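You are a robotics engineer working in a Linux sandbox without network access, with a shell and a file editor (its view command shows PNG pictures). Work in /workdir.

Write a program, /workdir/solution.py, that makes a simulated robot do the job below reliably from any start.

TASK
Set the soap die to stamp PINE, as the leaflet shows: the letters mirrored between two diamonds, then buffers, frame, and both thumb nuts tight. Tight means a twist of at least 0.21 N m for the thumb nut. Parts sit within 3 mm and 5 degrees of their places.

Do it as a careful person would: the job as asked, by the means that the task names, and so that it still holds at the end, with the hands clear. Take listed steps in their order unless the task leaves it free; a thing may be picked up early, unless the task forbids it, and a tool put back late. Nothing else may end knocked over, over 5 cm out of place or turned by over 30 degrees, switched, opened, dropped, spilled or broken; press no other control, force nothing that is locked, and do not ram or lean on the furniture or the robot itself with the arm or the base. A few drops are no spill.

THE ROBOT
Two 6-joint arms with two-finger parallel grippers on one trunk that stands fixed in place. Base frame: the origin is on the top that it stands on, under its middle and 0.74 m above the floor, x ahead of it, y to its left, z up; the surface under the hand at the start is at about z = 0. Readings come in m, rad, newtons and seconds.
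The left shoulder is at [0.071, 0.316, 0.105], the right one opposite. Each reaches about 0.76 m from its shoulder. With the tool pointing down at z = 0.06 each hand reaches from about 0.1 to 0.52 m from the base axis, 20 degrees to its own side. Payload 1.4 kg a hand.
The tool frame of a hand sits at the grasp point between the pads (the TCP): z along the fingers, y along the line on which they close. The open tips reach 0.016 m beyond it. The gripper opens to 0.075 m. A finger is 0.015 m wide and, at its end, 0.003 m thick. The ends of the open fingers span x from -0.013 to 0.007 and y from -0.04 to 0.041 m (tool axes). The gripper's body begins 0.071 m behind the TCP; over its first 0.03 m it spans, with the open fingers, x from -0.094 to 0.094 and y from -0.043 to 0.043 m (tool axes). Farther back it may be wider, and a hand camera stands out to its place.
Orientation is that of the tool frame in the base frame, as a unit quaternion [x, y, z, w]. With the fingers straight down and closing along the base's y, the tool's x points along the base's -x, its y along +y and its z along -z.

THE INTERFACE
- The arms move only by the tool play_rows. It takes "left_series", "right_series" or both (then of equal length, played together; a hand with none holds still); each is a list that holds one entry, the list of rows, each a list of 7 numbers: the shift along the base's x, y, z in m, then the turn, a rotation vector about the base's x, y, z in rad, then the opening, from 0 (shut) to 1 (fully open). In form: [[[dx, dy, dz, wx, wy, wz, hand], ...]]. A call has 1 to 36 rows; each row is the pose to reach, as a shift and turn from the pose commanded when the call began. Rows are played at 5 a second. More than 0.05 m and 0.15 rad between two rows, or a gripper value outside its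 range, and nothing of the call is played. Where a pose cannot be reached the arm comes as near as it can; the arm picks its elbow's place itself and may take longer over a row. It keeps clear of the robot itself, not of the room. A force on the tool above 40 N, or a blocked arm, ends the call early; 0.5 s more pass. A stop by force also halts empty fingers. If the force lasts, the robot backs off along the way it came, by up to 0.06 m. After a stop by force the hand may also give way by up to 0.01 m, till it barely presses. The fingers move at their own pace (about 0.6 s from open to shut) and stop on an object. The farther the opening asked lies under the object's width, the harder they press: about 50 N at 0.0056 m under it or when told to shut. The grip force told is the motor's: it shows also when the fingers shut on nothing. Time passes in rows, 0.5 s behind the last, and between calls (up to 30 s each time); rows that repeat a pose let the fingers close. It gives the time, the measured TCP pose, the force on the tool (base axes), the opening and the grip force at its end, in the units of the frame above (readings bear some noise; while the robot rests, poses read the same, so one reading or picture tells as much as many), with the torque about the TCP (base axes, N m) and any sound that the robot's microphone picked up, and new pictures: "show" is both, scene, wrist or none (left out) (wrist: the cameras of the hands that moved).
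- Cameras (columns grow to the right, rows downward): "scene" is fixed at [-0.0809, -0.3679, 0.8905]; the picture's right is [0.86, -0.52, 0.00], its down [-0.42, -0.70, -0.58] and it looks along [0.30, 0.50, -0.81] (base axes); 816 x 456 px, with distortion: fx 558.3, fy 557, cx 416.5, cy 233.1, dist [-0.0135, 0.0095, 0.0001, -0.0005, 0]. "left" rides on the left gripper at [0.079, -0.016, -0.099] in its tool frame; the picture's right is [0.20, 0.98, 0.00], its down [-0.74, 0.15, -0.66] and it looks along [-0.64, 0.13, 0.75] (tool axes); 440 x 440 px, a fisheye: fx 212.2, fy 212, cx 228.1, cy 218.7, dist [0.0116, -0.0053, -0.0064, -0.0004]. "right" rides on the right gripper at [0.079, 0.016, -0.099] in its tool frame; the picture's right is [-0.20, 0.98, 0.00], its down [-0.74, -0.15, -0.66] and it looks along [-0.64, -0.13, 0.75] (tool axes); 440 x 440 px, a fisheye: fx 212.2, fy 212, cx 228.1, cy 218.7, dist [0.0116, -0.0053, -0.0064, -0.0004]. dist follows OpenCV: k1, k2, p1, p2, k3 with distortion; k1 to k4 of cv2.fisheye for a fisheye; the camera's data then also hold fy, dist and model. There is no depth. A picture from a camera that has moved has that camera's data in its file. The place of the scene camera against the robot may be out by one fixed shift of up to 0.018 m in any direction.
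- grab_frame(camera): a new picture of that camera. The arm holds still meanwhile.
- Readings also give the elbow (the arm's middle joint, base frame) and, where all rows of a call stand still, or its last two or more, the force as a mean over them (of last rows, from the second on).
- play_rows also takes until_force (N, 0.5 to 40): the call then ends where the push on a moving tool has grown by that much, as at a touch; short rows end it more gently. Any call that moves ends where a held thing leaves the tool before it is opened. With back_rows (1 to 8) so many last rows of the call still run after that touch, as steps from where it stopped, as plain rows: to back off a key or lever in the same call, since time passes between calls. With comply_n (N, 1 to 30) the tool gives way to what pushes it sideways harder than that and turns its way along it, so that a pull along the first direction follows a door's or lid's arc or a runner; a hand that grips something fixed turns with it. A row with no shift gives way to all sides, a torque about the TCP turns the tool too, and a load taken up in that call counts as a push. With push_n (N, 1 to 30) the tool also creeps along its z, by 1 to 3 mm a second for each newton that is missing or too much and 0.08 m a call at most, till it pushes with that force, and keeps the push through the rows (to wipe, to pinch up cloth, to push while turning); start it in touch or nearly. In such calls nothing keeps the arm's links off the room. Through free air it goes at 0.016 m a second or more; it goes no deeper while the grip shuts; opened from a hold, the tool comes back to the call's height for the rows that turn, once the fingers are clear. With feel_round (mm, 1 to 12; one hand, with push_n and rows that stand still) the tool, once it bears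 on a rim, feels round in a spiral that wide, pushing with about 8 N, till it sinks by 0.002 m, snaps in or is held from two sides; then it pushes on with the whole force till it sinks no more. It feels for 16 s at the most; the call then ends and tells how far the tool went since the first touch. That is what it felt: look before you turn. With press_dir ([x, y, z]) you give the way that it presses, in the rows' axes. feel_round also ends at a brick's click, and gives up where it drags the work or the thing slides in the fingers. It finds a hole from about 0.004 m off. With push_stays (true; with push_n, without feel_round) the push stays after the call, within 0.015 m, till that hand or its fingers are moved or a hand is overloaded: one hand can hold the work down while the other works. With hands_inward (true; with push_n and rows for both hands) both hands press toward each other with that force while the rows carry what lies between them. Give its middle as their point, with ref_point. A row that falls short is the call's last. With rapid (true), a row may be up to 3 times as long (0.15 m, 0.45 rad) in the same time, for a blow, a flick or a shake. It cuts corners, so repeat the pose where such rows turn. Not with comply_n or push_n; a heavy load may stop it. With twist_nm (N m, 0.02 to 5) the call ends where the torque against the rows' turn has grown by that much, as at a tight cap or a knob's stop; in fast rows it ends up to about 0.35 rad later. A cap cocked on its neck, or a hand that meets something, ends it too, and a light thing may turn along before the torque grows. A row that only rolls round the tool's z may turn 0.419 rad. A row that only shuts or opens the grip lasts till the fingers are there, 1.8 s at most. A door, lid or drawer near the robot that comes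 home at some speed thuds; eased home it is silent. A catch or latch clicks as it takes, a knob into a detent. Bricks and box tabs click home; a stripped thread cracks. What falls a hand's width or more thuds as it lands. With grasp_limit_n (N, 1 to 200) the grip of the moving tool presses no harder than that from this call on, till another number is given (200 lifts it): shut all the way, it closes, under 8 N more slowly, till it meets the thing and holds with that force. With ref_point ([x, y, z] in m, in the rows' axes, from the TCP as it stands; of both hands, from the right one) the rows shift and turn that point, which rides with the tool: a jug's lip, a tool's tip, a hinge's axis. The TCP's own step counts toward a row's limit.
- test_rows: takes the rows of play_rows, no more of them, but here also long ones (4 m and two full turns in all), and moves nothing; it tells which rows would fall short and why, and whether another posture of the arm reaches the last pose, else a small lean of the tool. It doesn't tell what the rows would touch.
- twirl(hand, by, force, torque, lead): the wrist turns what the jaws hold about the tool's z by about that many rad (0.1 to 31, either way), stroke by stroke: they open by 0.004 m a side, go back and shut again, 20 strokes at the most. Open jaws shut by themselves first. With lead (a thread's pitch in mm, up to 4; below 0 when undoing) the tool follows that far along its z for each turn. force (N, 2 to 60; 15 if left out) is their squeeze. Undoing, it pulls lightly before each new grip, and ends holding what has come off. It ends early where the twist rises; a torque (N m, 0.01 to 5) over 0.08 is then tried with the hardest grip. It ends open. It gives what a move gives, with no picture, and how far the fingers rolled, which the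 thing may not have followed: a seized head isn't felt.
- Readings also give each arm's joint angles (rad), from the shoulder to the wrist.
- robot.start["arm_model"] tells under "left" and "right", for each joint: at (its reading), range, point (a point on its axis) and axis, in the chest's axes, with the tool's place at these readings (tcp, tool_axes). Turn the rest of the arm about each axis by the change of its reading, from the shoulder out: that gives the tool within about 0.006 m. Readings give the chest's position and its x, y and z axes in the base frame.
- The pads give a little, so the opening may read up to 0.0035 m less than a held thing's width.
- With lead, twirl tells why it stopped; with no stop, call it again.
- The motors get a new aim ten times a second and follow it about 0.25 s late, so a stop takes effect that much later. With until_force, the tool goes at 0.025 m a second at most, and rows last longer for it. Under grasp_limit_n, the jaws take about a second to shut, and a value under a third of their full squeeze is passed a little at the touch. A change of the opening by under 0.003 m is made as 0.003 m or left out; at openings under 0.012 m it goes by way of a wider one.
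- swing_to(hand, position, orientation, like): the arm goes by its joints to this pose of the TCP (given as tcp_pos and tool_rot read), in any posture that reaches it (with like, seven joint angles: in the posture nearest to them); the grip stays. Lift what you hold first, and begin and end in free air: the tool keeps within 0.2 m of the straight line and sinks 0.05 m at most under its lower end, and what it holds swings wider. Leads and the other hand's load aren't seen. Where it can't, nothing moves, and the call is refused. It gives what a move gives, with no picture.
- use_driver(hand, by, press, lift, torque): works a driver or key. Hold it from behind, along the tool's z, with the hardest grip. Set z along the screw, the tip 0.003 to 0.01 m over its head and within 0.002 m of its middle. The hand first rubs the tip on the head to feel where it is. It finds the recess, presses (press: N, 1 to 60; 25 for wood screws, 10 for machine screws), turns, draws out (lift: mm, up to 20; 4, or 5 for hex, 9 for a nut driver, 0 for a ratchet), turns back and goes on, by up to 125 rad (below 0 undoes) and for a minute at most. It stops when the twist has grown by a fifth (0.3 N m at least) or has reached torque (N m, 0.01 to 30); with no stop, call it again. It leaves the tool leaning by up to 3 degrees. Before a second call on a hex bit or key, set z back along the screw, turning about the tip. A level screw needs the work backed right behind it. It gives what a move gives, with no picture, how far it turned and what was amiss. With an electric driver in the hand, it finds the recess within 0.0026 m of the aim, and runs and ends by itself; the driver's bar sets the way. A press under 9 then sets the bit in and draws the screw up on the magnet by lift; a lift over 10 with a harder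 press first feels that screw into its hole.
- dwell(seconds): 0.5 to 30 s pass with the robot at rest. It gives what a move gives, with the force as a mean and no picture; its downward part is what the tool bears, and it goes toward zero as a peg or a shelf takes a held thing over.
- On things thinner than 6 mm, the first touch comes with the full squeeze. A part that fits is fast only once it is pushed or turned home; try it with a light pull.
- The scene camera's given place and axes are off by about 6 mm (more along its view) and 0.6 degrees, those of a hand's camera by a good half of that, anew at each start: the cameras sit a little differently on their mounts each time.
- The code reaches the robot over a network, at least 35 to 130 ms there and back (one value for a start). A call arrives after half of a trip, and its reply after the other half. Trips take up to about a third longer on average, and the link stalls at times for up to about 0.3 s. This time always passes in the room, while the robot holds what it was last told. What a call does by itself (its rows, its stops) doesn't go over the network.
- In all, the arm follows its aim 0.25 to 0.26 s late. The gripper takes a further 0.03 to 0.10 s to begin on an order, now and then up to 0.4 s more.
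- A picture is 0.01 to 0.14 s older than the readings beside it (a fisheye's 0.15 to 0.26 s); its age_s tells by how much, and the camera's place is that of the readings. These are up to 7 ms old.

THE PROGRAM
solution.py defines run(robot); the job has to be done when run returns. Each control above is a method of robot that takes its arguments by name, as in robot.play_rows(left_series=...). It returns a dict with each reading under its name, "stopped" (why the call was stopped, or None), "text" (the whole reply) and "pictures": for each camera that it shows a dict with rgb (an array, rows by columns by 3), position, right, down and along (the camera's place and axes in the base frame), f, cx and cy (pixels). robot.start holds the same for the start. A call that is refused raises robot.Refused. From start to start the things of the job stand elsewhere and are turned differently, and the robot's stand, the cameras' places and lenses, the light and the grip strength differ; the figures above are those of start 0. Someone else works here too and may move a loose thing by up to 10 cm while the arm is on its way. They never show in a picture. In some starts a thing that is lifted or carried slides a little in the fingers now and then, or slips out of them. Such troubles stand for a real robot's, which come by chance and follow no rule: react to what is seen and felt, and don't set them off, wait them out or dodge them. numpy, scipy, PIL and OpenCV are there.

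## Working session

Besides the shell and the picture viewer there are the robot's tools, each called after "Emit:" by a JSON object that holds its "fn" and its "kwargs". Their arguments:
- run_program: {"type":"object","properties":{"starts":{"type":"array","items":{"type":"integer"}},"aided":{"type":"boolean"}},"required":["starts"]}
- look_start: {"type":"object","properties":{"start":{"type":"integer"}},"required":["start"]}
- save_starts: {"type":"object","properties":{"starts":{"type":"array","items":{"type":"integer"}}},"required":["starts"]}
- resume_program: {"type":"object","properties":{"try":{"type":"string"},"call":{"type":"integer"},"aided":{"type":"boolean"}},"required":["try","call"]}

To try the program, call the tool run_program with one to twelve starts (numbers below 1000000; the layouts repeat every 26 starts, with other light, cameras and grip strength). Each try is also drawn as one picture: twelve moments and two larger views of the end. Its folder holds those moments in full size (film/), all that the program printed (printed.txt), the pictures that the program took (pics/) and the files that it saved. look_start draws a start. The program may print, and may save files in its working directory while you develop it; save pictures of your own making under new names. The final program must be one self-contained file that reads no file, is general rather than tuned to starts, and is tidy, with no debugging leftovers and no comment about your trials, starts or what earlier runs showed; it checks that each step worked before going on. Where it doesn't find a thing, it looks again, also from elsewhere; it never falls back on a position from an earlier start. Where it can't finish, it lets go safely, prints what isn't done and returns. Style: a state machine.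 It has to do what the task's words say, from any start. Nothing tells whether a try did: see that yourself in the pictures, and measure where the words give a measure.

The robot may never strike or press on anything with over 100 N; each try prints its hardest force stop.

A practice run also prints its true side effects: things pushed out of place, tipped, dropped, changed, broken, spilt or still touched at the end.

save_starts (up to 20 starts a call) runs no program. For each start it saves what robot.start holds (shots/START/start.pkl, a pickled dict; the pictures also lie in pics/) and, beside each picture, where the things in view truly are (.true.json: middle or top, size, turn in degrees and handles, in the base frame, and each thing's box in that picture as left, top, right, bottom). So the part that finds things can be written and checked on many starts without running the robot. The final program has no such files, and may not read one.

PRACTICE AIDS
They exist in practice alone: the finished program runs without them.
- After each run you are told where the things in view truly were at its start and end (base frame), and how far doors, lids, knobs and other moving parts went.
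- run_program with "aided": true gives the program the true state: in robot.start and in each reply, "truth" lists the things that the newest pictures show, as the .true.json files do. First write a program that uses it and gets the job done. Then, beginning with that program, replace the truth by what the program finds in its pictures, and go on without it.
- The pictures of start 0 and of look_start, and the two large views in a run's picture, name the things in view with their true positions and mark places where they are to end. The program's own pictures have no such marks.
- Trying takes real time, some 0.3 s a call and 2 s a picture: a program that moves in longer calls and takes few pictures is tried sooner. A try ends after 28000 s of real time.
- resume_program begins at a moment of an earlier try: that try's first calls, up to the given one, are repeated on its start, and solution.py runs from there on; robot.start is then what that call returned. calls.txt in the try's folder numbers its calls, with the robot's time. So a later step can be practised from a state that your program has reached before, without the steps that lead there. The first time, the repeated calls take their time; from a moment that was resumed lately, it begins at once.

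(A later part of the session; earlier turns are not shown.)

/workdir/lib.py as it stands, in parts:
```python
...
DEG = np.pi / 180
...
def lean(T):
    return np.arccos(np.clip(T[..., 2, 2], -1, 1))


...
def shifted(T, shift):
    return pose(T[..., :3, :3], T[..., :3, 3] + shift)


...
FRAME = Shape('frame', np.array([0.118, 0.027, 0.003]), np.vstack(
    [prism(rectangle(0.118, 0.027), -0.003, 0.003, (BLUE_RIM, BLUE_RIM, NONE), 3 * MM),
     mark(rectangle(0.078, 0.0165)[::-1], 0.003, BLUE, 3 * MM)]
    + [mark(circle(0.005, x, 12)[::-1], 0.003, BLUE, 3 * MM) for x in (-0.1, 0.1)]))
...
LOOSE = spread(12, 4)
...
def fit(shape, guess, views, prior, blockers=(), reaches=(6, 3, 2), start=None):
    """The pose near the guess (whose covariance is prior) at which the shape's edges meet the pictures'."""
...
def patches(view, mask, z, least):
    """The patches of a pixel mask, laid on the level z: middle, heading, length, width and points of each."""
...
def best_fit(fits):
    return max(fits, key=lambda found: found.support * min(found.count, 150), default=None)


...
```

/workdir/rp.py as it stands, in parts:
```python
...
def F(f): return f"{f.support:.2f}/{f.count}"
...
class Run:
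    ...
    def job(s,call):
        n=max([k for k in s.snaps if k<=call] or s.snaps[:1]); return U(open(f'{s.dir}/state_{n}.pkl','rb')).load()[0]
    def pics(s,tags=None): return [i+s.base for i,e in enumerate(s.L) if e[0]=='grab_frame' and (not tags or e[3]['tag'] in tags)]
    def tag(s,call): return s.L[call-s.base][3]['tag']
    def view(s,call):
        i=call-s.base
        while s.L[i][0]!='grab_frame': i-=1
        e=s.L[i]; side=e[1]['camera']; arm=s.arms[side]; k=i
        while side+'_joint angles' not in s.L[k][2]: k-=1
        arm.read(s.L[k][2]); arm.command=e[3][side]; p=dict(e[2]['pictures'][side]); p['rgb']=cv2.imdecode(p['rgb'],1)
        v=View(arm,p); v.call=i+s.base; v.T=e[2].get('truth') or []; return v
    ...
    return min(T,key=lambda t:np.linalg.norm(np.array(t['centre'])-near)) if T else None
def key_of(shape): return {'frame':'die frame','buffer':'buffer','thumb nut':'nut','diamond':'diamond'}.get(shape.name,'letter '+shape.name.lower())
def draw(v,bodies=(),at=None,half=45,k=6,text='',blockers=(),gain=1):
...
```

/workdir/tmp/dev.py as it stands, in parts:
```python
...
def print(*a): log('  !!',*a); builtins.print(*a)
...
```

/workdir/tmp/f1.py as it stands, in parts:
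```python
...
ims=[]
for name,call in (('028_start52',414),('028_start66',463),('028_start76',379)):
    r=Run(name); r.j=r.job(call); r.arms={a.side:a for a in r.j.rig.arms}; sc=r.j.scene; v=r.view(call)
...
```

```bash
cd /workdir && cat src/75_grasps.py
```

```text
# ---------------------------------------------------------------- planning grasps

TIP = 0.016
TURNS = np.arange(24) * 15 * DEG
PICK_SPARE, RELEASE_SPARE, LAYING_GAP, HEADROOM = 0.02, 0.008, 0.003, 0.02
SEAT_WEIGHT, RELAY_COST, COST_MARGIN = 2, 3, 6
NEAR, FAR = 0.28, 0.44
# Points of the hand, and how far each has to stay from the axis of the arm's foot.
FOOT_GUARDS = (((0.087, 0.019, -0.109), 0.077), ((-0.034, 0, -0.055), 0.135))
# The gripper's body in the tool's axes, with some room to spare.
PALM = Body(Shape('palm', np.array([0.096, 0.045, 0.035]), None), flat(z=-0.1))


@dataclass(eq=False)
class Holds:
    """Ways to hold a shape: the tool's pose in the shape's axes, the width between the pads, and a cost."""
    T: np.ndarray
    width: np.ndarray
    cost: np.ndarray


def make_holds(half, anchors, ways, leans, depths):
    """The tips reach beyond an anchor by a depth; the tool leans about the line on which the fingers close."""
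    holds = list(itertools.product(anchors, turned(*ways), leans, depths))
    T = np.array([shifted(way, anchor * X) @ pose(rot(Y * lean * DEG)) @ hand_down((TIP - depth) * Z, 0)
                  for anchor, way, lean, depth in holds])
    cost = np.array([(anchor / 0.03) ** 2 + (depths[0] - depth) / 0.006 for anchor, _, _, depth in holds])
    return Holds(T, np.round(2 * np.abs(T[:, :3, 1]) @ half, 4), cost + 1 - np.abs(T[:, 1, 1]))


def frame_holds(rail_y=0.02175, rail_width=0.0105, rail_cost=30):
    """Across the whole frame, or, as a last choice, by one of its long rails."""
    across = make_holds(FRAME.half, (0, 0.02, -0.02, 0.04, -0.04, 0.055, -0.055), [0 * Z, 180 * Z],
                        np.arange(-37.5, 38, 7.5), (0.007, 0.002, -0.001))
    sides = np.repeat((0, -1, 1), len(across.T))
    return Holds(shifted(np.tile(across.T, (3, 1, 1)), np.outer(sides, rail_y * Y)),
                 np.where(sides, rail_width, across.width[0]), np.tile(across.cost, 3) + rail_cost * np.abs(sides))


ALL_LEANS = np.arange(-180, 180, 7.5)
HOLDS = {BUFFER: make_holds(BUFFER.half, [0], [0 * Z, 90 * X], ALL_LEANS, (0.004, 0.001)),
         NUT: make_holds(NUT.half, [0], [0 * Z], ALL_LEANS, (0.0025, -0.0005)),
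         LUMP: make_holds(LUMP.half, (0, 0.004, -0.004), np.outer((0, 90, 180, 270), Z), (0, 15, -15, 30, -30),
                          np.arange(14, -5, -2) * MM),
         FRAME: frame_holds(),
         **dict.fromkeys(BLOCKS.values(), make_holds(BLOCK_HALF, [0], np.outer((0, 90, 180, 270), Z), ALL_LEANS, [0.002]))}
UPRIGHT = turned(0 * Z)
# How far a part may be tipped when it is let go, so that it still falls back: on a face, and on a narrow rim.
TIPS, SLIGHT_TIPS = (turned(0 * Z, tip * X, -tip * X, tip * Y, -tip * Y) for tip in (25, 10))
ON_ITS_SIDE = {**dict.fromkeys((BUFFER, NUT), (turned(90 * Y), SLIGHT_TIPS)),
               **dict.fromkeys(BLOCKS.values(), (turned(90 * X, -90 * X, 90 * Y, -90 * Y), TIPS))}


def symmetries(shape):
    """The turns that make no difference to a part."""
    turns = pose(rot(TURNS[:None if shape.round else 1, None] * Z))
    return np.vstack([turns, turns @ turned(180 * X)]) if shape is BUFFER else turns


def resting(shape, T):
    """The poses, moved up or down till the part touches the table."""
    up = np.abs(T[..., 2, :3])
    reach = shape.half[0] * np.hypot(up[..., 0], up[..., 1]) if shape.round else up[..., :2] @ shape.half[:2]
    return shifted(T, (reach + shape.half[2] * up[..., 2] - T[..., 2, 3])[..., None] * Z)


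def hand_points(opening):
    """Points on the fingers and on the gripper's body."""
    sections = np.array(FINGER_SECTIONS[::-1]).T
    fingers = []
    for z in (TIP, 0.008, 0, -0.012, -0.03, -0.056):
        x0, x1, thick = (np.interp(z, sections[0], values) for values in sections[1:])
        fingers += [(x, side * (opening / 2 + y), z) for x in (x0 - 2 * MM, (x0 + x1) / 2, x1)
                    for side in (-1, 1) for y in (0, thick)]
    return np.vstack([fingers, PALM.place + PALM.shape.half * np.mgrid[-1:1:7j, -1:1:4j, 1:2].reshape(3, -1).T])


def clearance(tools, opening, obstacles):
    """The least distances from the hand, at each tool pose, to the obstacles' sides and to the table."""
    points = hand_points(opening) @ np.swapaxes(tools[:, :3, :3], 1, 2) + tools[:, None, :3, 3]
    room = np.full(len(tools), 0.02)
    for body in obstacles:
        near = body.distance(tools[:, :3, 3]) < 0.15
        if near.any():
            top = inv(tools[near]) @ np.r_[body.place + body.shape.half[2] * Z, 1]
            room[near] = np.min([room[near], body.distance(points[near]).min(1), PALM.distance(top[:, :3])], 0)
    return room, points[..., 2].min(1)


def foot_room(arm, tools):
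    """How much nearer to the arm's own foot the hand could come, from each tool pose."""
    mirror = np.array([1, np.sign(arm.given_mount[1, 3]), 1])
    return np.min([arm.radius(tools[:, :3, :3] @ (mirror * point) + tools[:, :3, 3]) - least
                   for point, least in FOOT_GUARDS], 0)


def tool_costs(arm, tools, opening, obstacles, headroom):
    """How awkward each tool pose is for the arm: infinite where it is out of reach or in the way of things."""
    cost = np.full(len(tools), np.inf)
    tilt, inward = np.arccos(np.clip(-tools[:, 2, 2], -1, 1)), foot_room(arm, tools)
    wrist = arm.radius(tools[:, :3, 3] - 0.2 * tools[:, :3, 2])
    live = np.nonzero((tilt < 46 * DEG) & (inward > -0.015) & (wrist < 0.56))[0]
    if len(live):
        room, height = clearance(tools[live], opening, obstacles)
        keep = (room > 0.7 * MM) & (height > 0.7 * MM)
        live, room = live[keep], room[keep]
    if len(live):
        q, reached = arm.solve(tools[live])
        live, room, q = live[reached], room[reached], q[reached]
    if len(live):
        awkward = ((tilt[live] / (20 * DEG)) ** 2 + (q[:, 5] / (95 * DEG)) ** 4 + np.maximum(0, 1 - room / 0.005)
                   + np.maximum(0, 1.5 - inward[live] / 0.008) ** 2
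                   + np.maximum(0, (EASY_ELBOW_BEND + 4 * DEG - q[:, 2]) / (3 * DEG)) ** 2)
        cost[live] = np.where(arm.solve(shifted(tools[live], headroom * Z))[1], awkward, np.inf)
    return cost


def hold_costs(arm, places, holds, obstacles, spare, wanted=True, headroom=HEADROOM):
    """The cost of each wanted hold (rows) at each pose of the part (columns), with the fingers open by spare."""
    cost = np.full((len(holds.T), len(places)), np.inf)
    for width in np.unique(holds.width):
        rows = (holds.width == width) & wanted
        tools = (places[None] @ holds.T[rows, None]).reshape(-1, 4, 4)
        costs = tool_costs(arm, tools, min(width + spare, FULL_OPENING), obstacles, headroom)
        for barred in arm.barred:
            costs[np.linalg.norm((tools - barred)[:, :3] * [0.05, 0.05, 0.05, 1], axis=(1, 2)) < 0.02] = np.inf
        cost[rows] = costs.reshape(-1, len(places))
    return cost + holds.cost[:, None] / 2


@dataclass(eq=False)
class Move:
    """One arm takes a part from a pose to a goal: to its seat, or to a place from which it is better taken.
    There it is let go, and comes to lie at the pose rest."""
    cost: float
    arm: Arm
    start: np.ndarray
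    hold: np.ndarray
    width: float
    goal: np.ndarray
    rest: np.ndarray = None

    @property
    def final(self):
        return self.rest is None


@dataclass(eq=False)
class Stage:
    """Goals for a part, how it rests at each, and the cost from there to the end for each arm and hold."""
    goals: np.ndarray
    rests: np.ndarray
    costs: dict


def promising(costs, margin):
    """For each arm in {arm: costs}, which holds come within a margin of the best of all."""
    least = min(cost.min() for cost in costs.values())
    return {arm: cost.min(1) < min(least + margin, np.inf) for arm, cost in costs.items()}


def lays(shape, places, attitudes, tips):
    """Poses in which to let a part go just over the table, level or tipped a little, and how it then rests."""
    rests = resting(shape, (places[:, None] @ attitudes).reshape(-1, 4, 4))
    goals = resting(shape, (places[:, None, None] @ tips @ attitudes[:, None]).reshape(-1, 4, 4))
    return shifted(goals, LAYING_GAP * Z), rests


class Planner:
    """Finds the next move that brings a part to its seat most easily, by way of the table where need be."""

    def __init__(self, scene, body, step):
        self.scene, self.body, self.shape, self.arms = scene, body, body.shape, scene.rig.arms
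        self.relay_cost, self.headroom = RELAY_COST * 2 ** step.relays, max(step.rim + 0.01, HEADROOM)
        self.holds, self.obstacles = HOLDS[self.shape], scene.obstacles(without=body)
        self.starts = body.T @ symmetries(self.shape)
        self.seats = step.seat(scene.die.T) @ symmetries(self.shape)[:len(TURNS)]
        self.picks = {arm: self.costs(arm, self.starts, PICK_SPARE) for arm in self.arms}

    def costs(self, arm, places, *options):
        return hold_costs(arm, places, self.holds, self.obstacles, *options)

    def cheapest(self, stage):
        moves = []
        for arm, costs in stage.costs.items():
            total = self.picks[arm].min(1)[:, None] + costs
            hold, goal = np.unravel_index(np.argmin(total), total.shape)
            moves.append(Move(total.min(), arm, self.starts[np.argmin(self.picks[arm][hold])], self.holds.T[hold],
                              self.holds.width[hold], stage.goals[goal], None if stage.rests is None else stage.rests[goal]))
        return min(moves, key=lambda move: move.cost)

    def relay(self, after, places, attitudes, tips, wanted, margin=COST_MARGIN):
        """The stage before another one, at which the part is set on the table with one of the wanted holds."""
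        goals, rests = lays(self.shape, places, attitudes, tips)
        onward = promising(after.costs, COST_MARGIN)
        later = np.min([self.costs(arm, rests, PICK_SPARE, onward[arm]) + after.costs[arm].min(1)[:, None]
                        for arm in self.arms], (0, 1))
        if self.shape.round and attitudes is UPRIGHT:
            later = np.repeat(later.reshape(-1, len(TURNS)).min(1), len(TURNS))
        later = (later[:, None] + self.relay_cost + 2 * (lean(tips) > 0)).ravel()
        keep = later < later.min() + margin
        keep[np.argmin(later)] = True
        return Stage(goals[keep], np.repeat(rests, len(tips), 0)[keep],
                     {arm: self.costs(arm, goals[keep], RELEASE_SPARE, wanted[arm]) + later[keep] for arm in self.arms})

    def as_it_lies(self, places, wanted):
        """The stage at which the part is set on the table just as it lies, to get it out of a tight corner."""
        goals, rests = lays(self.shape, places, pose(self.body.T[None, :3, :3]), UPRIGHT)
        return Stage(goals, rests, {arm: self.costs(arm, goals, RELEASE_SPARE, wanted[arm]) for arm in self.arms})

    def fetch(self):
        """The move for a lump, round which the fingers also have to close without meeting anything else."""
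        for arm in self.arms:
            self.picks[arm] += self.costs(arm, self.starts, -LUMP.half[0])
        places = handy_places(self.scene, self.scene.free_places(LUMP), NEAR)
        best = self.cheapest(self.as_it_lies(places, promising(self.picks, COST_MARGIN))) if len(places) else None
        return best if best and np.isfinite(best.cost) else None

    def move(self):
        if self.shape is LUMP:
            return self.fetch()
        straight = self.holds.T[:, 2, 2] < -0.999 if self.shape is NUT else True
        seat = Stage(self.seats, None, {
            arm: SEAT_WEIGHT * self.costs(arm, self.seats, RELEASE_SPARE, straight, self.headroom) for arm in self.arms})
        best = self.cheapest(seat)
        if self.shape in BLOCKS.values() and lean(self.body.T) > FALLEN:
            # Its glyph can only be read once it stands upright.
            best.cost = np.inf
        if best.cost < self.relay_cost + min(cost.min() for cost in seat.costs.values()):
            return best
        for stage in self.relays(seat):
            best = min(best, self.cheapest(stage), key=lambda move: move.cost)
            if np.isfinite(best.cost):
                break
        return best if np.isfinite(best.cost) else None

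    def relays(self, seat):
        """Stages on the table, the handiest first: upright near the arms or farther out, on a side, as it lies."""
        free, takes = self.scene.free_places(self.shape, self.body), promising(self.picks, 3 * COST_MARGIN)
        if not len(free) or not any(take.any() for take in takes.values()):
            return
        near, tips = handy_places(self.scene, free, NEAR), TIPS if lean(self.body.T) > 20 * DEG else UPRIGHT
        yield self.relay(seat, near, UPRIGHT, tips, takes)
        yield self.relay(seat, handy_places(self.scene, free, FAR), UPRIGHT, tips, takes, np.inf)
        if self.shape in ON_ITS_SIDE:
            upright_stage = self.relay(seat, near, UPRIGHT, TIPS, dict.fromkeys(self.arms, True))
            yield self.relay(upright_stage, near, *ON_ITS_SIDE[self.shape], takes)
        yield self.as_it_lies(near, takes)


def plan_put_down(scene, carried):
    """The easiest move that puts a held part on the table, or None."""
    arm, shape = carried.arm, carried.shape
    free, hold = scene.free_places(shape), Holds(inv(carried.T)[None], np.array([carried.width]), np.zeros(1))
    ways = ((UPRIGHT, UPRIGHT), (UPRIGHT, TIPS), ON_ITS_SIDE.get(shape, (UPRIGHT, TIPS)),
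            (pose(carried.body.T[None, :3, :3]), UPRIGHT)) if len(free) else ()
    for (attitudes, tips), radius in itertools.product(ways, (NEAR, FAR)):
        goals, rests = lays(shape, handy_places(scene, free, radius), attitudes, tips)
        costs = hold_costs(arm, goals, hold, scene.obstacles(), RELEASE_SPARE)[0]
        best = np.argmin(costs)
        if np.isfinite(costs[best]):
            return Move(costs[best], arm, carried.body.T, hold.T[0], carried.width, goals[best], rests[best // len(tips)])


def handy_places(scene, places, radius):
    """Of the free places, those at a few spots that lie at about this radius from one arm or from both."""
    spots, chosen = np.unique(places[:, :3, 3], axis=0), []
    left, right = (np.maximum(np.abs(arm.radius(spots) - radius) - 0.05, 0) for arm in scene.rig.arms)
    for trouble, count in ((left + right, 4), (left, 7), (right, 10)):
        for spot in spots[np.argsort(trouble + 0.1 * np.linalg.norm(spots - scene.die.place, axis=1))]:
            if len(chosen) < count and all(np.linalg.norm(spot - other) > 0.03 for other in chosen):
                chosen.append(spot)
    return places[(places[:, None, :3, 3] == np.reshape(chosen, (-1, 3))).all(-1).any(-1)]


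class Search:
    """Guesses at how far a seat lies from where it was seen; each miss rules out those that would have fitted."""

    def __init__(self, shape, axes):
        reach = 0 if shape.round else STUD_X if shape is FRAME else shape.half[0]
        self.ends = np.outer((-1, 1), reach * axes[:, 0])
        scatter = np.random.default_rng(0).standard_t(4, (1500, 6))
        self.guesses = scatter * [0.8 * MM, 0.8 * MM, 0, 0, 0, 0.25 * DEG if shape is FRAME else 0]
        self.guesses[0] = 0
        self.weights = np.ones(len(self.guesses))

    def fits(self, tried):
        """For each guess (columns), how likely a part at each tried offset (rows) is to go in."""
        off = tried[:, None] - self.guesses
        worst = np.max([np.linalg.norm((off[..., :3] + np.cross(off[..., 3:] * Z, end))[..., :2], axis=-1)
                        for end in self.ends], 0)
        return 1 / (1 + (worst / (1.1 * MM)) ** 4)

    def best(self):
        return self.guesses[np.argmax(self.fits(self.guesses[:300]) @ self.weights)]

    def missed(self, tried):
        self.weights *= 1 - 0.85 * self.fits(tried[None])[0]
```

```bash
cd /workdir && cat > tmp/f2.py <<'E'
from rp import *
def V(v): return str((np.asarray(v)*1e3).round().astype(int).tolist()).replace(' ','')
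def ff(view,z):
    red, green, blue = np.moveaxis(view.colour, -1, 0)
    paint = (blue > 1.4 * red + 8) & (blue > 1.15 * green)
    return best_fit(fit(FRAME, shifted(T, -FRAME.half * Z), [view], LOOSE, reaches=(8, 5, 3, 2, 2))
                    for T, length, width, _ in patches(view, paint, z, 250)
                    if 0.205 < length < 0.28 and 0.04 < width < 0.085)
for name,a,b in (('029_start77',660,900),('028_start52',400,420),('028_start66',455,470),('028_start76',370,385)):
    r=Run(name); r.j=r.job(a); r.arms={x.side:x for x in r.j.rig.arms}
    n=0
    for c in r.pics():
        if a<=c<=b:
            v=r.view(c); t=[t for t in v.T if t['name']=='die frame']
            fs=[ff(v,z) for z in (0.019,0.038,0.057)]
            if any(fs):
                n+=1
                if n<22: print(name,c,r.tag(c),t and V(t[0]['centre']),' | '.join('-' if not f else f'{F(f)} {V(f.T[:3,3])} {lean(f.T)/DEG:.0f}' for f in fs))
E
./py tmp/f2.py
```

```text
029_start77 668 search [321,-257,55] - | 0.80/307 [321,-255,55] 1 | 0.79/307 [321,-255,55] 1
029_start77 674 search [321,-257,55] 0.71/338 [328,-277,38] 6 | 0.82/338 [322,-259,50] 1 | 0.81/338 [321,-258,51] 1
029_start77 678 reach [321,-257,55] - | 0.74/336 [321,-252,54] 4 | 0.84/335 [321,-256,56] 1
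029_start77 681 search [321,-257,55] 0.43/338 [334,-246,28] 10 | 0.73/338 [321,-255,55] 0 | 0.73/338 [321,-255,55] 0
029_start77 684 search [321,-257,55] - | 0.74/316 [321,-257,55] 7 | 0.74/316 [321,-257,55] 7
029_start77 687 search [321,-257,55] - | 0.83/262 [322,-256,52] 4 | 0.82/262 [322,-256,52] 4
029_start77 699 search [321,-257,55] - | 0.67/336 [320,-256,53] 4 | 0.67/336 [320,-256,54] 1
029_start77 702 search [321,-257,55] - | 0.73/338 [321,-255,54] 1 | 0.72/338 [321,-255,54] 1
029_start77 708 search [321,-257,55] - | 0.68/321 [321,-257,53] 2 | 0.68/322 [321,-257,53] 2
029_start77 746 search [321,-257,55] 0.45/331 [348,-242,18] 12 | 0.80/332 [322,-256,54] 0 | 0.80/332 [322,-256,54] 0
029_start77 755 search [321,-257,55] 0.31/305 [323,-249,25] 13 | 0.75/266 [321,-255,54] 3 | 0.76/264 [321,-254,54] 2
029_start77 758 search [321,-257,55] - | 0.75/338 [320,-256,54] 2 | 0.75/338 [320,-256,54] 2
029_start77 761 search [321,-257,55] 0.47/338 [334,-245,29] 11 | 0.74/338 [321,-255,55] 0 | 0.74/338 [321,-255,55] 0
029_start77 764 search [321,-257,55] - | 0.76/316 [320,-256,55] 7 | 0.76/316 [320,-256,55] 7
029_start77 767 search [321,-257,55] - | 0.82/262 [322,-256,52] 5 | 0.82/262 [322,-256,52] 5
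029_start77 779 search [321,-257,55] - | 0.67/336 [321,-256,54] 4 | 0.68/336 [320,-255,55] 1
029_start77 782 search [321,-257,55] - | 0.74/338 [321,-254,54] 1 | 0.73/338 [321,-254,54] 1
029_start77 788 search [321,-257,55] - | 0.67/320 [322,-257,52] 3 | 0.67/318 [322,-257,52] 3
029_start77 826 search [321,-257,55] - | 0.79/309 [321,-256,55] 1 | 0.79/309 [321,-256,55] 1
029_start77 832 search [321,-257,55] 0.72/338 [328,-277,39] 6 | 0.82/338 [322,-258,50] 1 | 0.81/338 [321,-258,51] 1
029_start77 836 reach [321,-257,55] - | 0.64/336 [322,-246,52] 4 | 0.82/336 [321,-255,55] 3
028_start52 401 grasp [366,-193,17] 0.77/338 [367,-194,17] 1 | - | -
028_start52 414 search [244,157,3] 0.90/336 [245,157,2] 1 | 0.46/338 [244,177,27] 21 | -
028_start52 417 search [244,157,3] 0.82/331 [244,158,3] 3 | 0.82/331 [244,157,3] 3 | -
028_start52 420 search [244,157,3] 0.84/330 [244,157,3] 2 | 0.65/330 [242,161,9] 1 | -
028_start66 456 carry [633,-329,61] - | 0.82/257 [634,-331,59] 5 | 0.82/257 [634,-331,59] 5
028_start66 460 carry [411,-71,3] 0.91/307 [413,-71,2] 3 | - | -
028_start66 463 search [411,-71,3] 0.68/338 [413,-70,2] 1 | - | -
028_start66 466 search [411,-71,3] 0.69/338 [412,-69,3] 2 | - | -
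028_start66 469 search [411,-71,3] 0.70/338 [412,-69,3] 2 | - | -
028_start76 373 carry [222,-138,20] 0.51/338 [230,-109,-9] 14 | 0.44/338 [222,-143,9] 23 | -
028_start76 376 search [222,-138,20] 0.54/323 [223,-141,18] 34 | 0.53/323 [223,-141,18] 34 | 0.62/326 [229,-131,3] 3
028_start76 379 search [222,-138,20] 0.69/338 [223,-137,21] 38 | 0.69/338 [223,-137,21] 38 | 0.47/338 [222,-166,18] 5
028_start76 382 search [222,-138,20] 0.58/316 [223,-140,18] 34 | 0.52/320 [224,-138,16] 5 | 0.52/335 [224,-156,7] 1
028_start76 385 search [222,-138,20] 0.69/338 [223,-138,21] 38 | 0.68/338 [223,-138,21] 38 | 0.48/338 [222,-165,19] 6
```

```bash
cd /workdir && cat src/40_shapes.py | cut -c1-170; grep -nE "nut" runs/029_start76/log.txt | grep -vE "  held|dab|felt|run_down|tighten" | cut -c1-190 | head -50
```

```text
# ---------------------------------------------------------------- the things and their edges

# Mixes of red, green and blue that fall off across an edge, from the face to what lies beyond it;
# the last one may rise as well.
NONE, BRIGHT, DARK, GREY, STRIPE, RUBBER, BLUE, BLUE_RIM, BRASS, BROWN, GLYPH, EITHER = range(12)
CONTRASTS = np.array([(0, 0, 0), (0.3, 0.4, 0.3), (-0.3, -0.4, -0.3), (-0.5, -0.5, 1), (0.7, -0.7, 0),
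                      (0.5, -0.8, 0), (-0.7, 0, 0.7), (-0.9, 0, 0.4), (-1, 2, -1.2), (0.45, 0, -0.9),
                      (0.2, 0.5, 0), (0.3, 0.4, 0)], np.float32)


def rectangle(half_x, half_y, y=0.0):
    return np.array([(-half_x, y - half_y), (half_x, y - half_y), (half_x, y + half_y), (-half_x, y + half_y)])


def circle(radius, x=0.0, corners=24):
    turn = np.arange(corners) * 2 * np.pi / corners
    return np.c_[x + radius * np.cos(turn), radius * np.sin(turn)]


def edge(a, b, face, side, contrasts, step):
    """Sample points of an edge between two faces: place, direction, both normals and three contrasts,
    which apply when only the first face, only the second or both are turned to the camera."""
    length = np.linalg.norm(b - a)
    count = max(1, int(round(length / step)) - 1)
    share = np.arange(1, count + 1)[:, None] / (count + 1)
    return np.hstack([a + share * (b - a), np.tile(np.r_[(b - a) / length, face, side, contrasts], (count, 1))])


def outline(corners, z, face, contrasts, step):
    """The edges of a level polygon; what it bounds lies to the left of its sides."""
    points = np.c_[corners, np.full(len(corners), z)]
    return np.vstack([edge(a, b, face, unit(np.cross(b - a, Z)), contrasts, step)
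                      for a, b in zip(points, np.roll(points, -1, 0))])


def mark(corners, z, contrast, step, face=Z):
    return outline(corners, z, face, (contrast, NONE, contrast), step)


def prism(corners, bottom, top, contrasts, step, top_contrasts=None):
    """The edges of an upright prism; the contrasts are those of its caps' edges."""
    points = np.c_[corners, np.zeros(len(corners))]
    normals = unit(np.cross(np.roll(points, -1, 0) - points, Z))
    posts = [edge(p + bottom * Z, p + top * Z, before, after, (contrasts[1], contrasts[1], NONE), step)
             for p, before, after in zip(points, np.roll(normals, 1, 0), normals)]
    caps = [outline(corners, top, Z, top_contrasts or contrasts, step), outline(corners, bottom, -Z, contrasts, step)]
    return np.vstack(caps + posts)


@dataclass(eq=False)
class Shape:
    name: str
    half: np.ndarray
    edges: np.ndarray
    round: bool = False


@dataclass(eq=False)
class Body:
    """A thing of a known shape; T is the pose of its middle."""
    shape: Shape
    T: np.ndarray
    sure: bool = True

    @property
    def place(self):
        return self.T[:3, 3]

    def hides(self, eye, points, margin=1.2 * MM):
        """Which of the points lie behind this body, seen from the eye."""
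        back = inv(self.T)
        start, way = apply(back, eye), (points - eye) @ self.T[:3, :3]
        half = self.shape.half + margin
        with np.errstate(divide='ignore', invalid='ignore'):
            ends = np.stack([(-half - start) / way, (half - start) / way])
        enter, leave = ends.min(0).max(-1), ends.max(0).min(-1)
        return (enter < leave) & (leave > 0) & (enter < 1)

    def distance(self, points):
        """How far the points are outside this body (below zero: inside)."""
        local = np.abs((points - self.place) @ self.T[:3, :3])
        if self.shape.round:
            local = np.stack([np.hypot(local[..., 0], local[..., 1]), 0 * local[..., 1], local[..., 2]], -1)
        over = local - self.shape.half
        return np.linalg.norm(np.maximum(over, 0), axis=-1) + np.minimum(over.max(-1), 0)


def lug_end(way):
    """The outer edges of a lug at the die's foot; the upper one counts only where the die does not hide it."""
    a, b = (0.152 * way + y * Y - DIE_TOP * Z for y in (-0.011, 0.011))
    return np.vstack([edge(a + 0.0046 * Z, b + 0.0046 * Z, unit(0.85 * way + Z), way, (GREY, NONE, NONE), 1.5 * MM),
                      edge(a, b, -Z, way, (NONE, GREY, NONE), 1.5 * MM)])


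DIE_HEIGHT = 0.020
DIE_TOP = DIE_HEIGHT / 2
STRIPE_Y = -0.03375
STUD_X, STUD_TOP = 0.100, 0.052
DIE = Shape('die', np.array([0.130, 0.040, DIE_TOP]), np.vstack([
    outline(rectangle(0.130, 0.0403, 0.0004), DIE_TOP, Z, (GREY, NONE, NONE), 3 * MM),
    mark(rectangle(0.080, 0.00295, STRIPE_Y), DIE_TOP, STRIPE, 3 * MM),
    mark(rectangle(0.0774, 0.0162), DIE_TOP, DARK, 2.5 * MM), lug_end(X), lug_end(-X)]))
TRAY_FLOOR = 0.005
TRAY = Shape('tray', np.array([0.100, 0.110, 0.006]),
             prism(rectangle(0.100, 0.110), -0.006, 0.006, (BROWN, BROWN, NONE), 4 * MM))
BOARD = Shape('peg board', np.array([0.110, 0.022, 0.004]),
              prism(rectangle(0.110, 0.022), -0.004, 0.004, (BROWN, BROWN, NONE), 3 * MM))
LEAFLET = Shape('leaflet', np.array([0.230, 0.100, 0.150]), None)
LEAFLET_LEAN = 20 * DEG
# Stands for a small part of which no more is known than its rough place.
LUMP = Shape('lump', np.full(3, 0.02), None)
PEG = Shape('peg', np.array([0.003, 0.003, 0.008]), None, True)
STUD = Shape('stud', np.array([0.004, 0.004, 0.016]), None, True)
FRAME = Shape('frame', np.array([0.118, 0.027, 0.003]), np.vstack(
    [prism(rectangle(0.118, 0.027), -0.003, 0.003, (BLUE_RIM, BLUE_RIM, NONE), 3 * MM),
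     mark(rectangle(0.078, 0.0165)[::-1], 0.003, BLUE, 3 * MM)]
    + [mark(circle(0.005, x, 12)[::-1], 0.003, BLUE, 3 * MM) for x in (-0.1, 0.1)]))
BUFFER = Shape('buffer', np.array([0.011, 0.011, 0.006]), np.vstack(
    [prism(circle(0.011), -0.006, 0.006, (RUBBER, RUBBER, NONE), 1.5 * MM)]
    + [mark(circle(0.0043, 0, 12)[::-1], 0.006 * side, RUBBER, 1.5 * MM, side * Z) for side in (-1, 1)]), True)
NUT = Shape('thumb nut', np.array([0.015, 0.015, 0.0075]), np.vstack(
    [prism(circle(0.0148), -0.002, 0.0075, (BRASS, BROWN, EITHER), 1.5 * MM),
     outline(circle(0.0078), -0.0075, -Z, (NONE, NONE, BRIGHT), 1.5 * MM)]
    + [mark(circle(0.0042, 0, 12)[::-1], 0.0075 * side, BRIGHT, 1.5 * MM, side * Z) for side in (-1, 1)]), True)


def glyph_outlines(w=8.4, h=11.45, t=4.25):
    """The outlines of the mirrored glyphs on upright blocks, in mm."""
    v, g, m = w - t, h - t, t / 2
    return {
        'diamond': [[(0, -9.85), (7.55, 0), (0, 9.85), (-7.55, 0)]],
        'P': [[(v, -h), (w, -h), (w, h), (-4.75, h), (-w, 8.55), (-w, -0.25), (-4.75, -3.1), (v, -3.1)],
              [(-v, 1.1), (-v, g), (v, g), (v, 1.1)]],
        'I': [[(-5.5, -h), (5.5, -h), (5.5, -g), (m, -g), (m, g), (5.5, g), (5.5, h), (-5.5, h), (-5.5, g),
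               (-m, g), (-m, -g), (-5.5, -g)]],
        'N': [[(-w, -h), (-v, -h), (v, 3), (v, -h), (w, -h), (w, h), (v, h), (-v, -3), (-v, h), (-w, h)]],
        'E': [[(-w, -h), (w, -h), (w, h), (-w, h), (-w, g), (v, g), (v, m), (-6.4, m), (-6.4, -m), (v, -m),
               (v, -g), (-w, -g)]],
        'L': [[(-w, -h), (w, -h), (w, h), (v, h), (v, -g), (-w, -g)]],
        'T': [[(-m, -h), (m, -h), (m, g), (w, g), (w, h), (-w, h), (-w, g), (-m, g)]],
        'H': [[(-w, -h), (-v, -h), (-v, -m), (v, -m), (v, -h), (w, -h), (w, h), (v, h), (v, m), (-v, m),
               (-v, h), (-w, h)]]}


GLYPHS = glyph_outlines()
BLOCK_HALF = np.array([0.011, 0.015, 0.014])
BLOCKS = {name: Shape(name, BLOCK_HALF, np.vstack(
    [prism(rectangle(0.0111, 0.0149), -0.0124, 0.0116, (BROWN, BROWN, NONE), 2 * MM, (NONE, BROWN, NONE)),
     mark(rectangle(0.0103, 0.0144), 0.0117, DARK, 2.5 * MM)]
    + [mark(np.array(corners) * MM, 0.014, GLYPH, 1.6 * MM) for corners in outlines]))
    for name, outlines in GLYPHS.items()}
PLATE = np.c_[np.mgrid[-0.009:0.009:7j, -0.013:0.013:9j].reshape(2, -1).T, np.full(63, 0.012)]
# A block's bare body with each kind of face up, and how the block is turned in it.
CUBOIDS = [(Shape('cuboid', half, prism(rectangle(*half[:2]), -half[2], half[2], (BRASS, BROWN, EITHER), 2 * MM)), turn)
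           for turn in turned(0 * Z, 90 * X, 90 * Y) for half in [np.abs(apply(turn, (0.0111, 0.0149, 0.012)))]]
180:581 917s left thum examine thumb nut [183,-157,7] lean 0 0.82/184 [([182, -157, 8], 77.0, 0)]
181:584 923s left thum plan thumb nut w30 left final cost 0.2 lean -0 x 0 [183,-157,7]->[321,249,45] tilt 0->0 j6 -59 -43
194:635 1000s right thu examine thumb nut [245,-211,15] lean 0 0.72/182 [([245, -211, 16], 72.0, 0)]
195:637 1000s right thu plan thumb nut w30 right final cost 0.0 lean -0 x 0 [245,-211,15]->[320,49,45] tilt 0->0 j6 -30 -7
199:DROP right thumb nut [303,48,77]
200:  !! right thumb nut: the part has slipped out
204:661 1040s right thu examine thumb nut [320,250,53] lean 1 0.82/118 [([320, 250, 52], 104.0, 0)]
206:673 1059s right thu examine thumb nut [180,51,7] lean 179 0.82/206 [([302, 48, 77], 69.0, 1)]
207:684 1097s right thu plan thumb nut w30 right RELAY cost 24.9 lean -142 x -10 [180,51,7]->[320,-300,19] tilt 179->100 j6 95 -2
209:  !! right thumb nut: the fingers have missed the part
213:704 1185s right thu examine thumb nut [155,73,7] lean 178 0.76/205 [([155, 75, 8], 124.0, 180)]
214:717 1242s right thu plan thumb nut w30 left RELAY cost 24.9 lean -142 x -10 [155,73,7]->[220,120,19] tilt 178->100 j6 88 -31
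216:  !! right thumb nut: the fingers have missed the part
219:732 1320s right thu examine thumb nut [320,250,52] lean 1 0.82/127 [([320, 250, 52], 104.0, 0)]
221:741 1335s right thu examine thumb nut [130,24,7] lean 179 0.81/206 [([130, 26, 8], 134.0, 180)]
222:743 1335s right thu plan thumb nut w30 left RELAY cost 23.6 lean -142 x -10 [130,24,7]->[220,120,19] tilt 179->100 j6 37 -31
224:  !! right thumb nut: the fingers have missed the part
228:762 1378s right thu examine thumb nut [96,32,7] lean 179 0.79/205 [([98, 34, 8], -131.0, 180)]
229:766 1378s right thu plan thumb nut w30 left RELAY cost 23.3 lean -142 x -8 [96,32,7]->[180,100,19] tilt 179->100 j6 28 -18
234:  !! right thumb nut: left hand out of reach, approached as far as the arm can
238:  !! right thumb nut: stopped in row 17 (left hand): the held thing left the tool; the commanded pose is now the measured one
242:795 1464s right thu examine thumb nut [179,-117,8] lean 0 0.83/184 [([179, -117, 8], -147.0, 0)]
243:797 1464s right thu plan thumb nut w30 right final cost 0.0 lean -0 x 0 [179,-117,8]->[320,49,45] tilt 0->0 j6 -1 -7
259:870 1550s left thum reach_nut left -105..105 r 0.266
262:1045 1837s left thum check_nut 0.82/78 off 0.3 0.2 0.1 -0.5 -0.5 0.0 [([320, 250, 46], -56.0, 0)]
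263:1063 1850s right thu reach_nut left -105..105 r 0.361
266:1239 2137s right thu check_nut 0.79/80 off 0.4 -0.0 -1.0 0.3 0.2 -0.2 [([320, 50, 46], -137.0, 0)]
267:1257 2148s left thum reach_nut left -105..105 r 0.266
269:1274 2168s left thum check_nut 0.82/78 off 0.3 0.4 -0.3 -0.2 -0.6 0.1 [([320, 250, 46], -57.0, 0)]
271:  !! The die is set, and both thumb nuts are tight.
```

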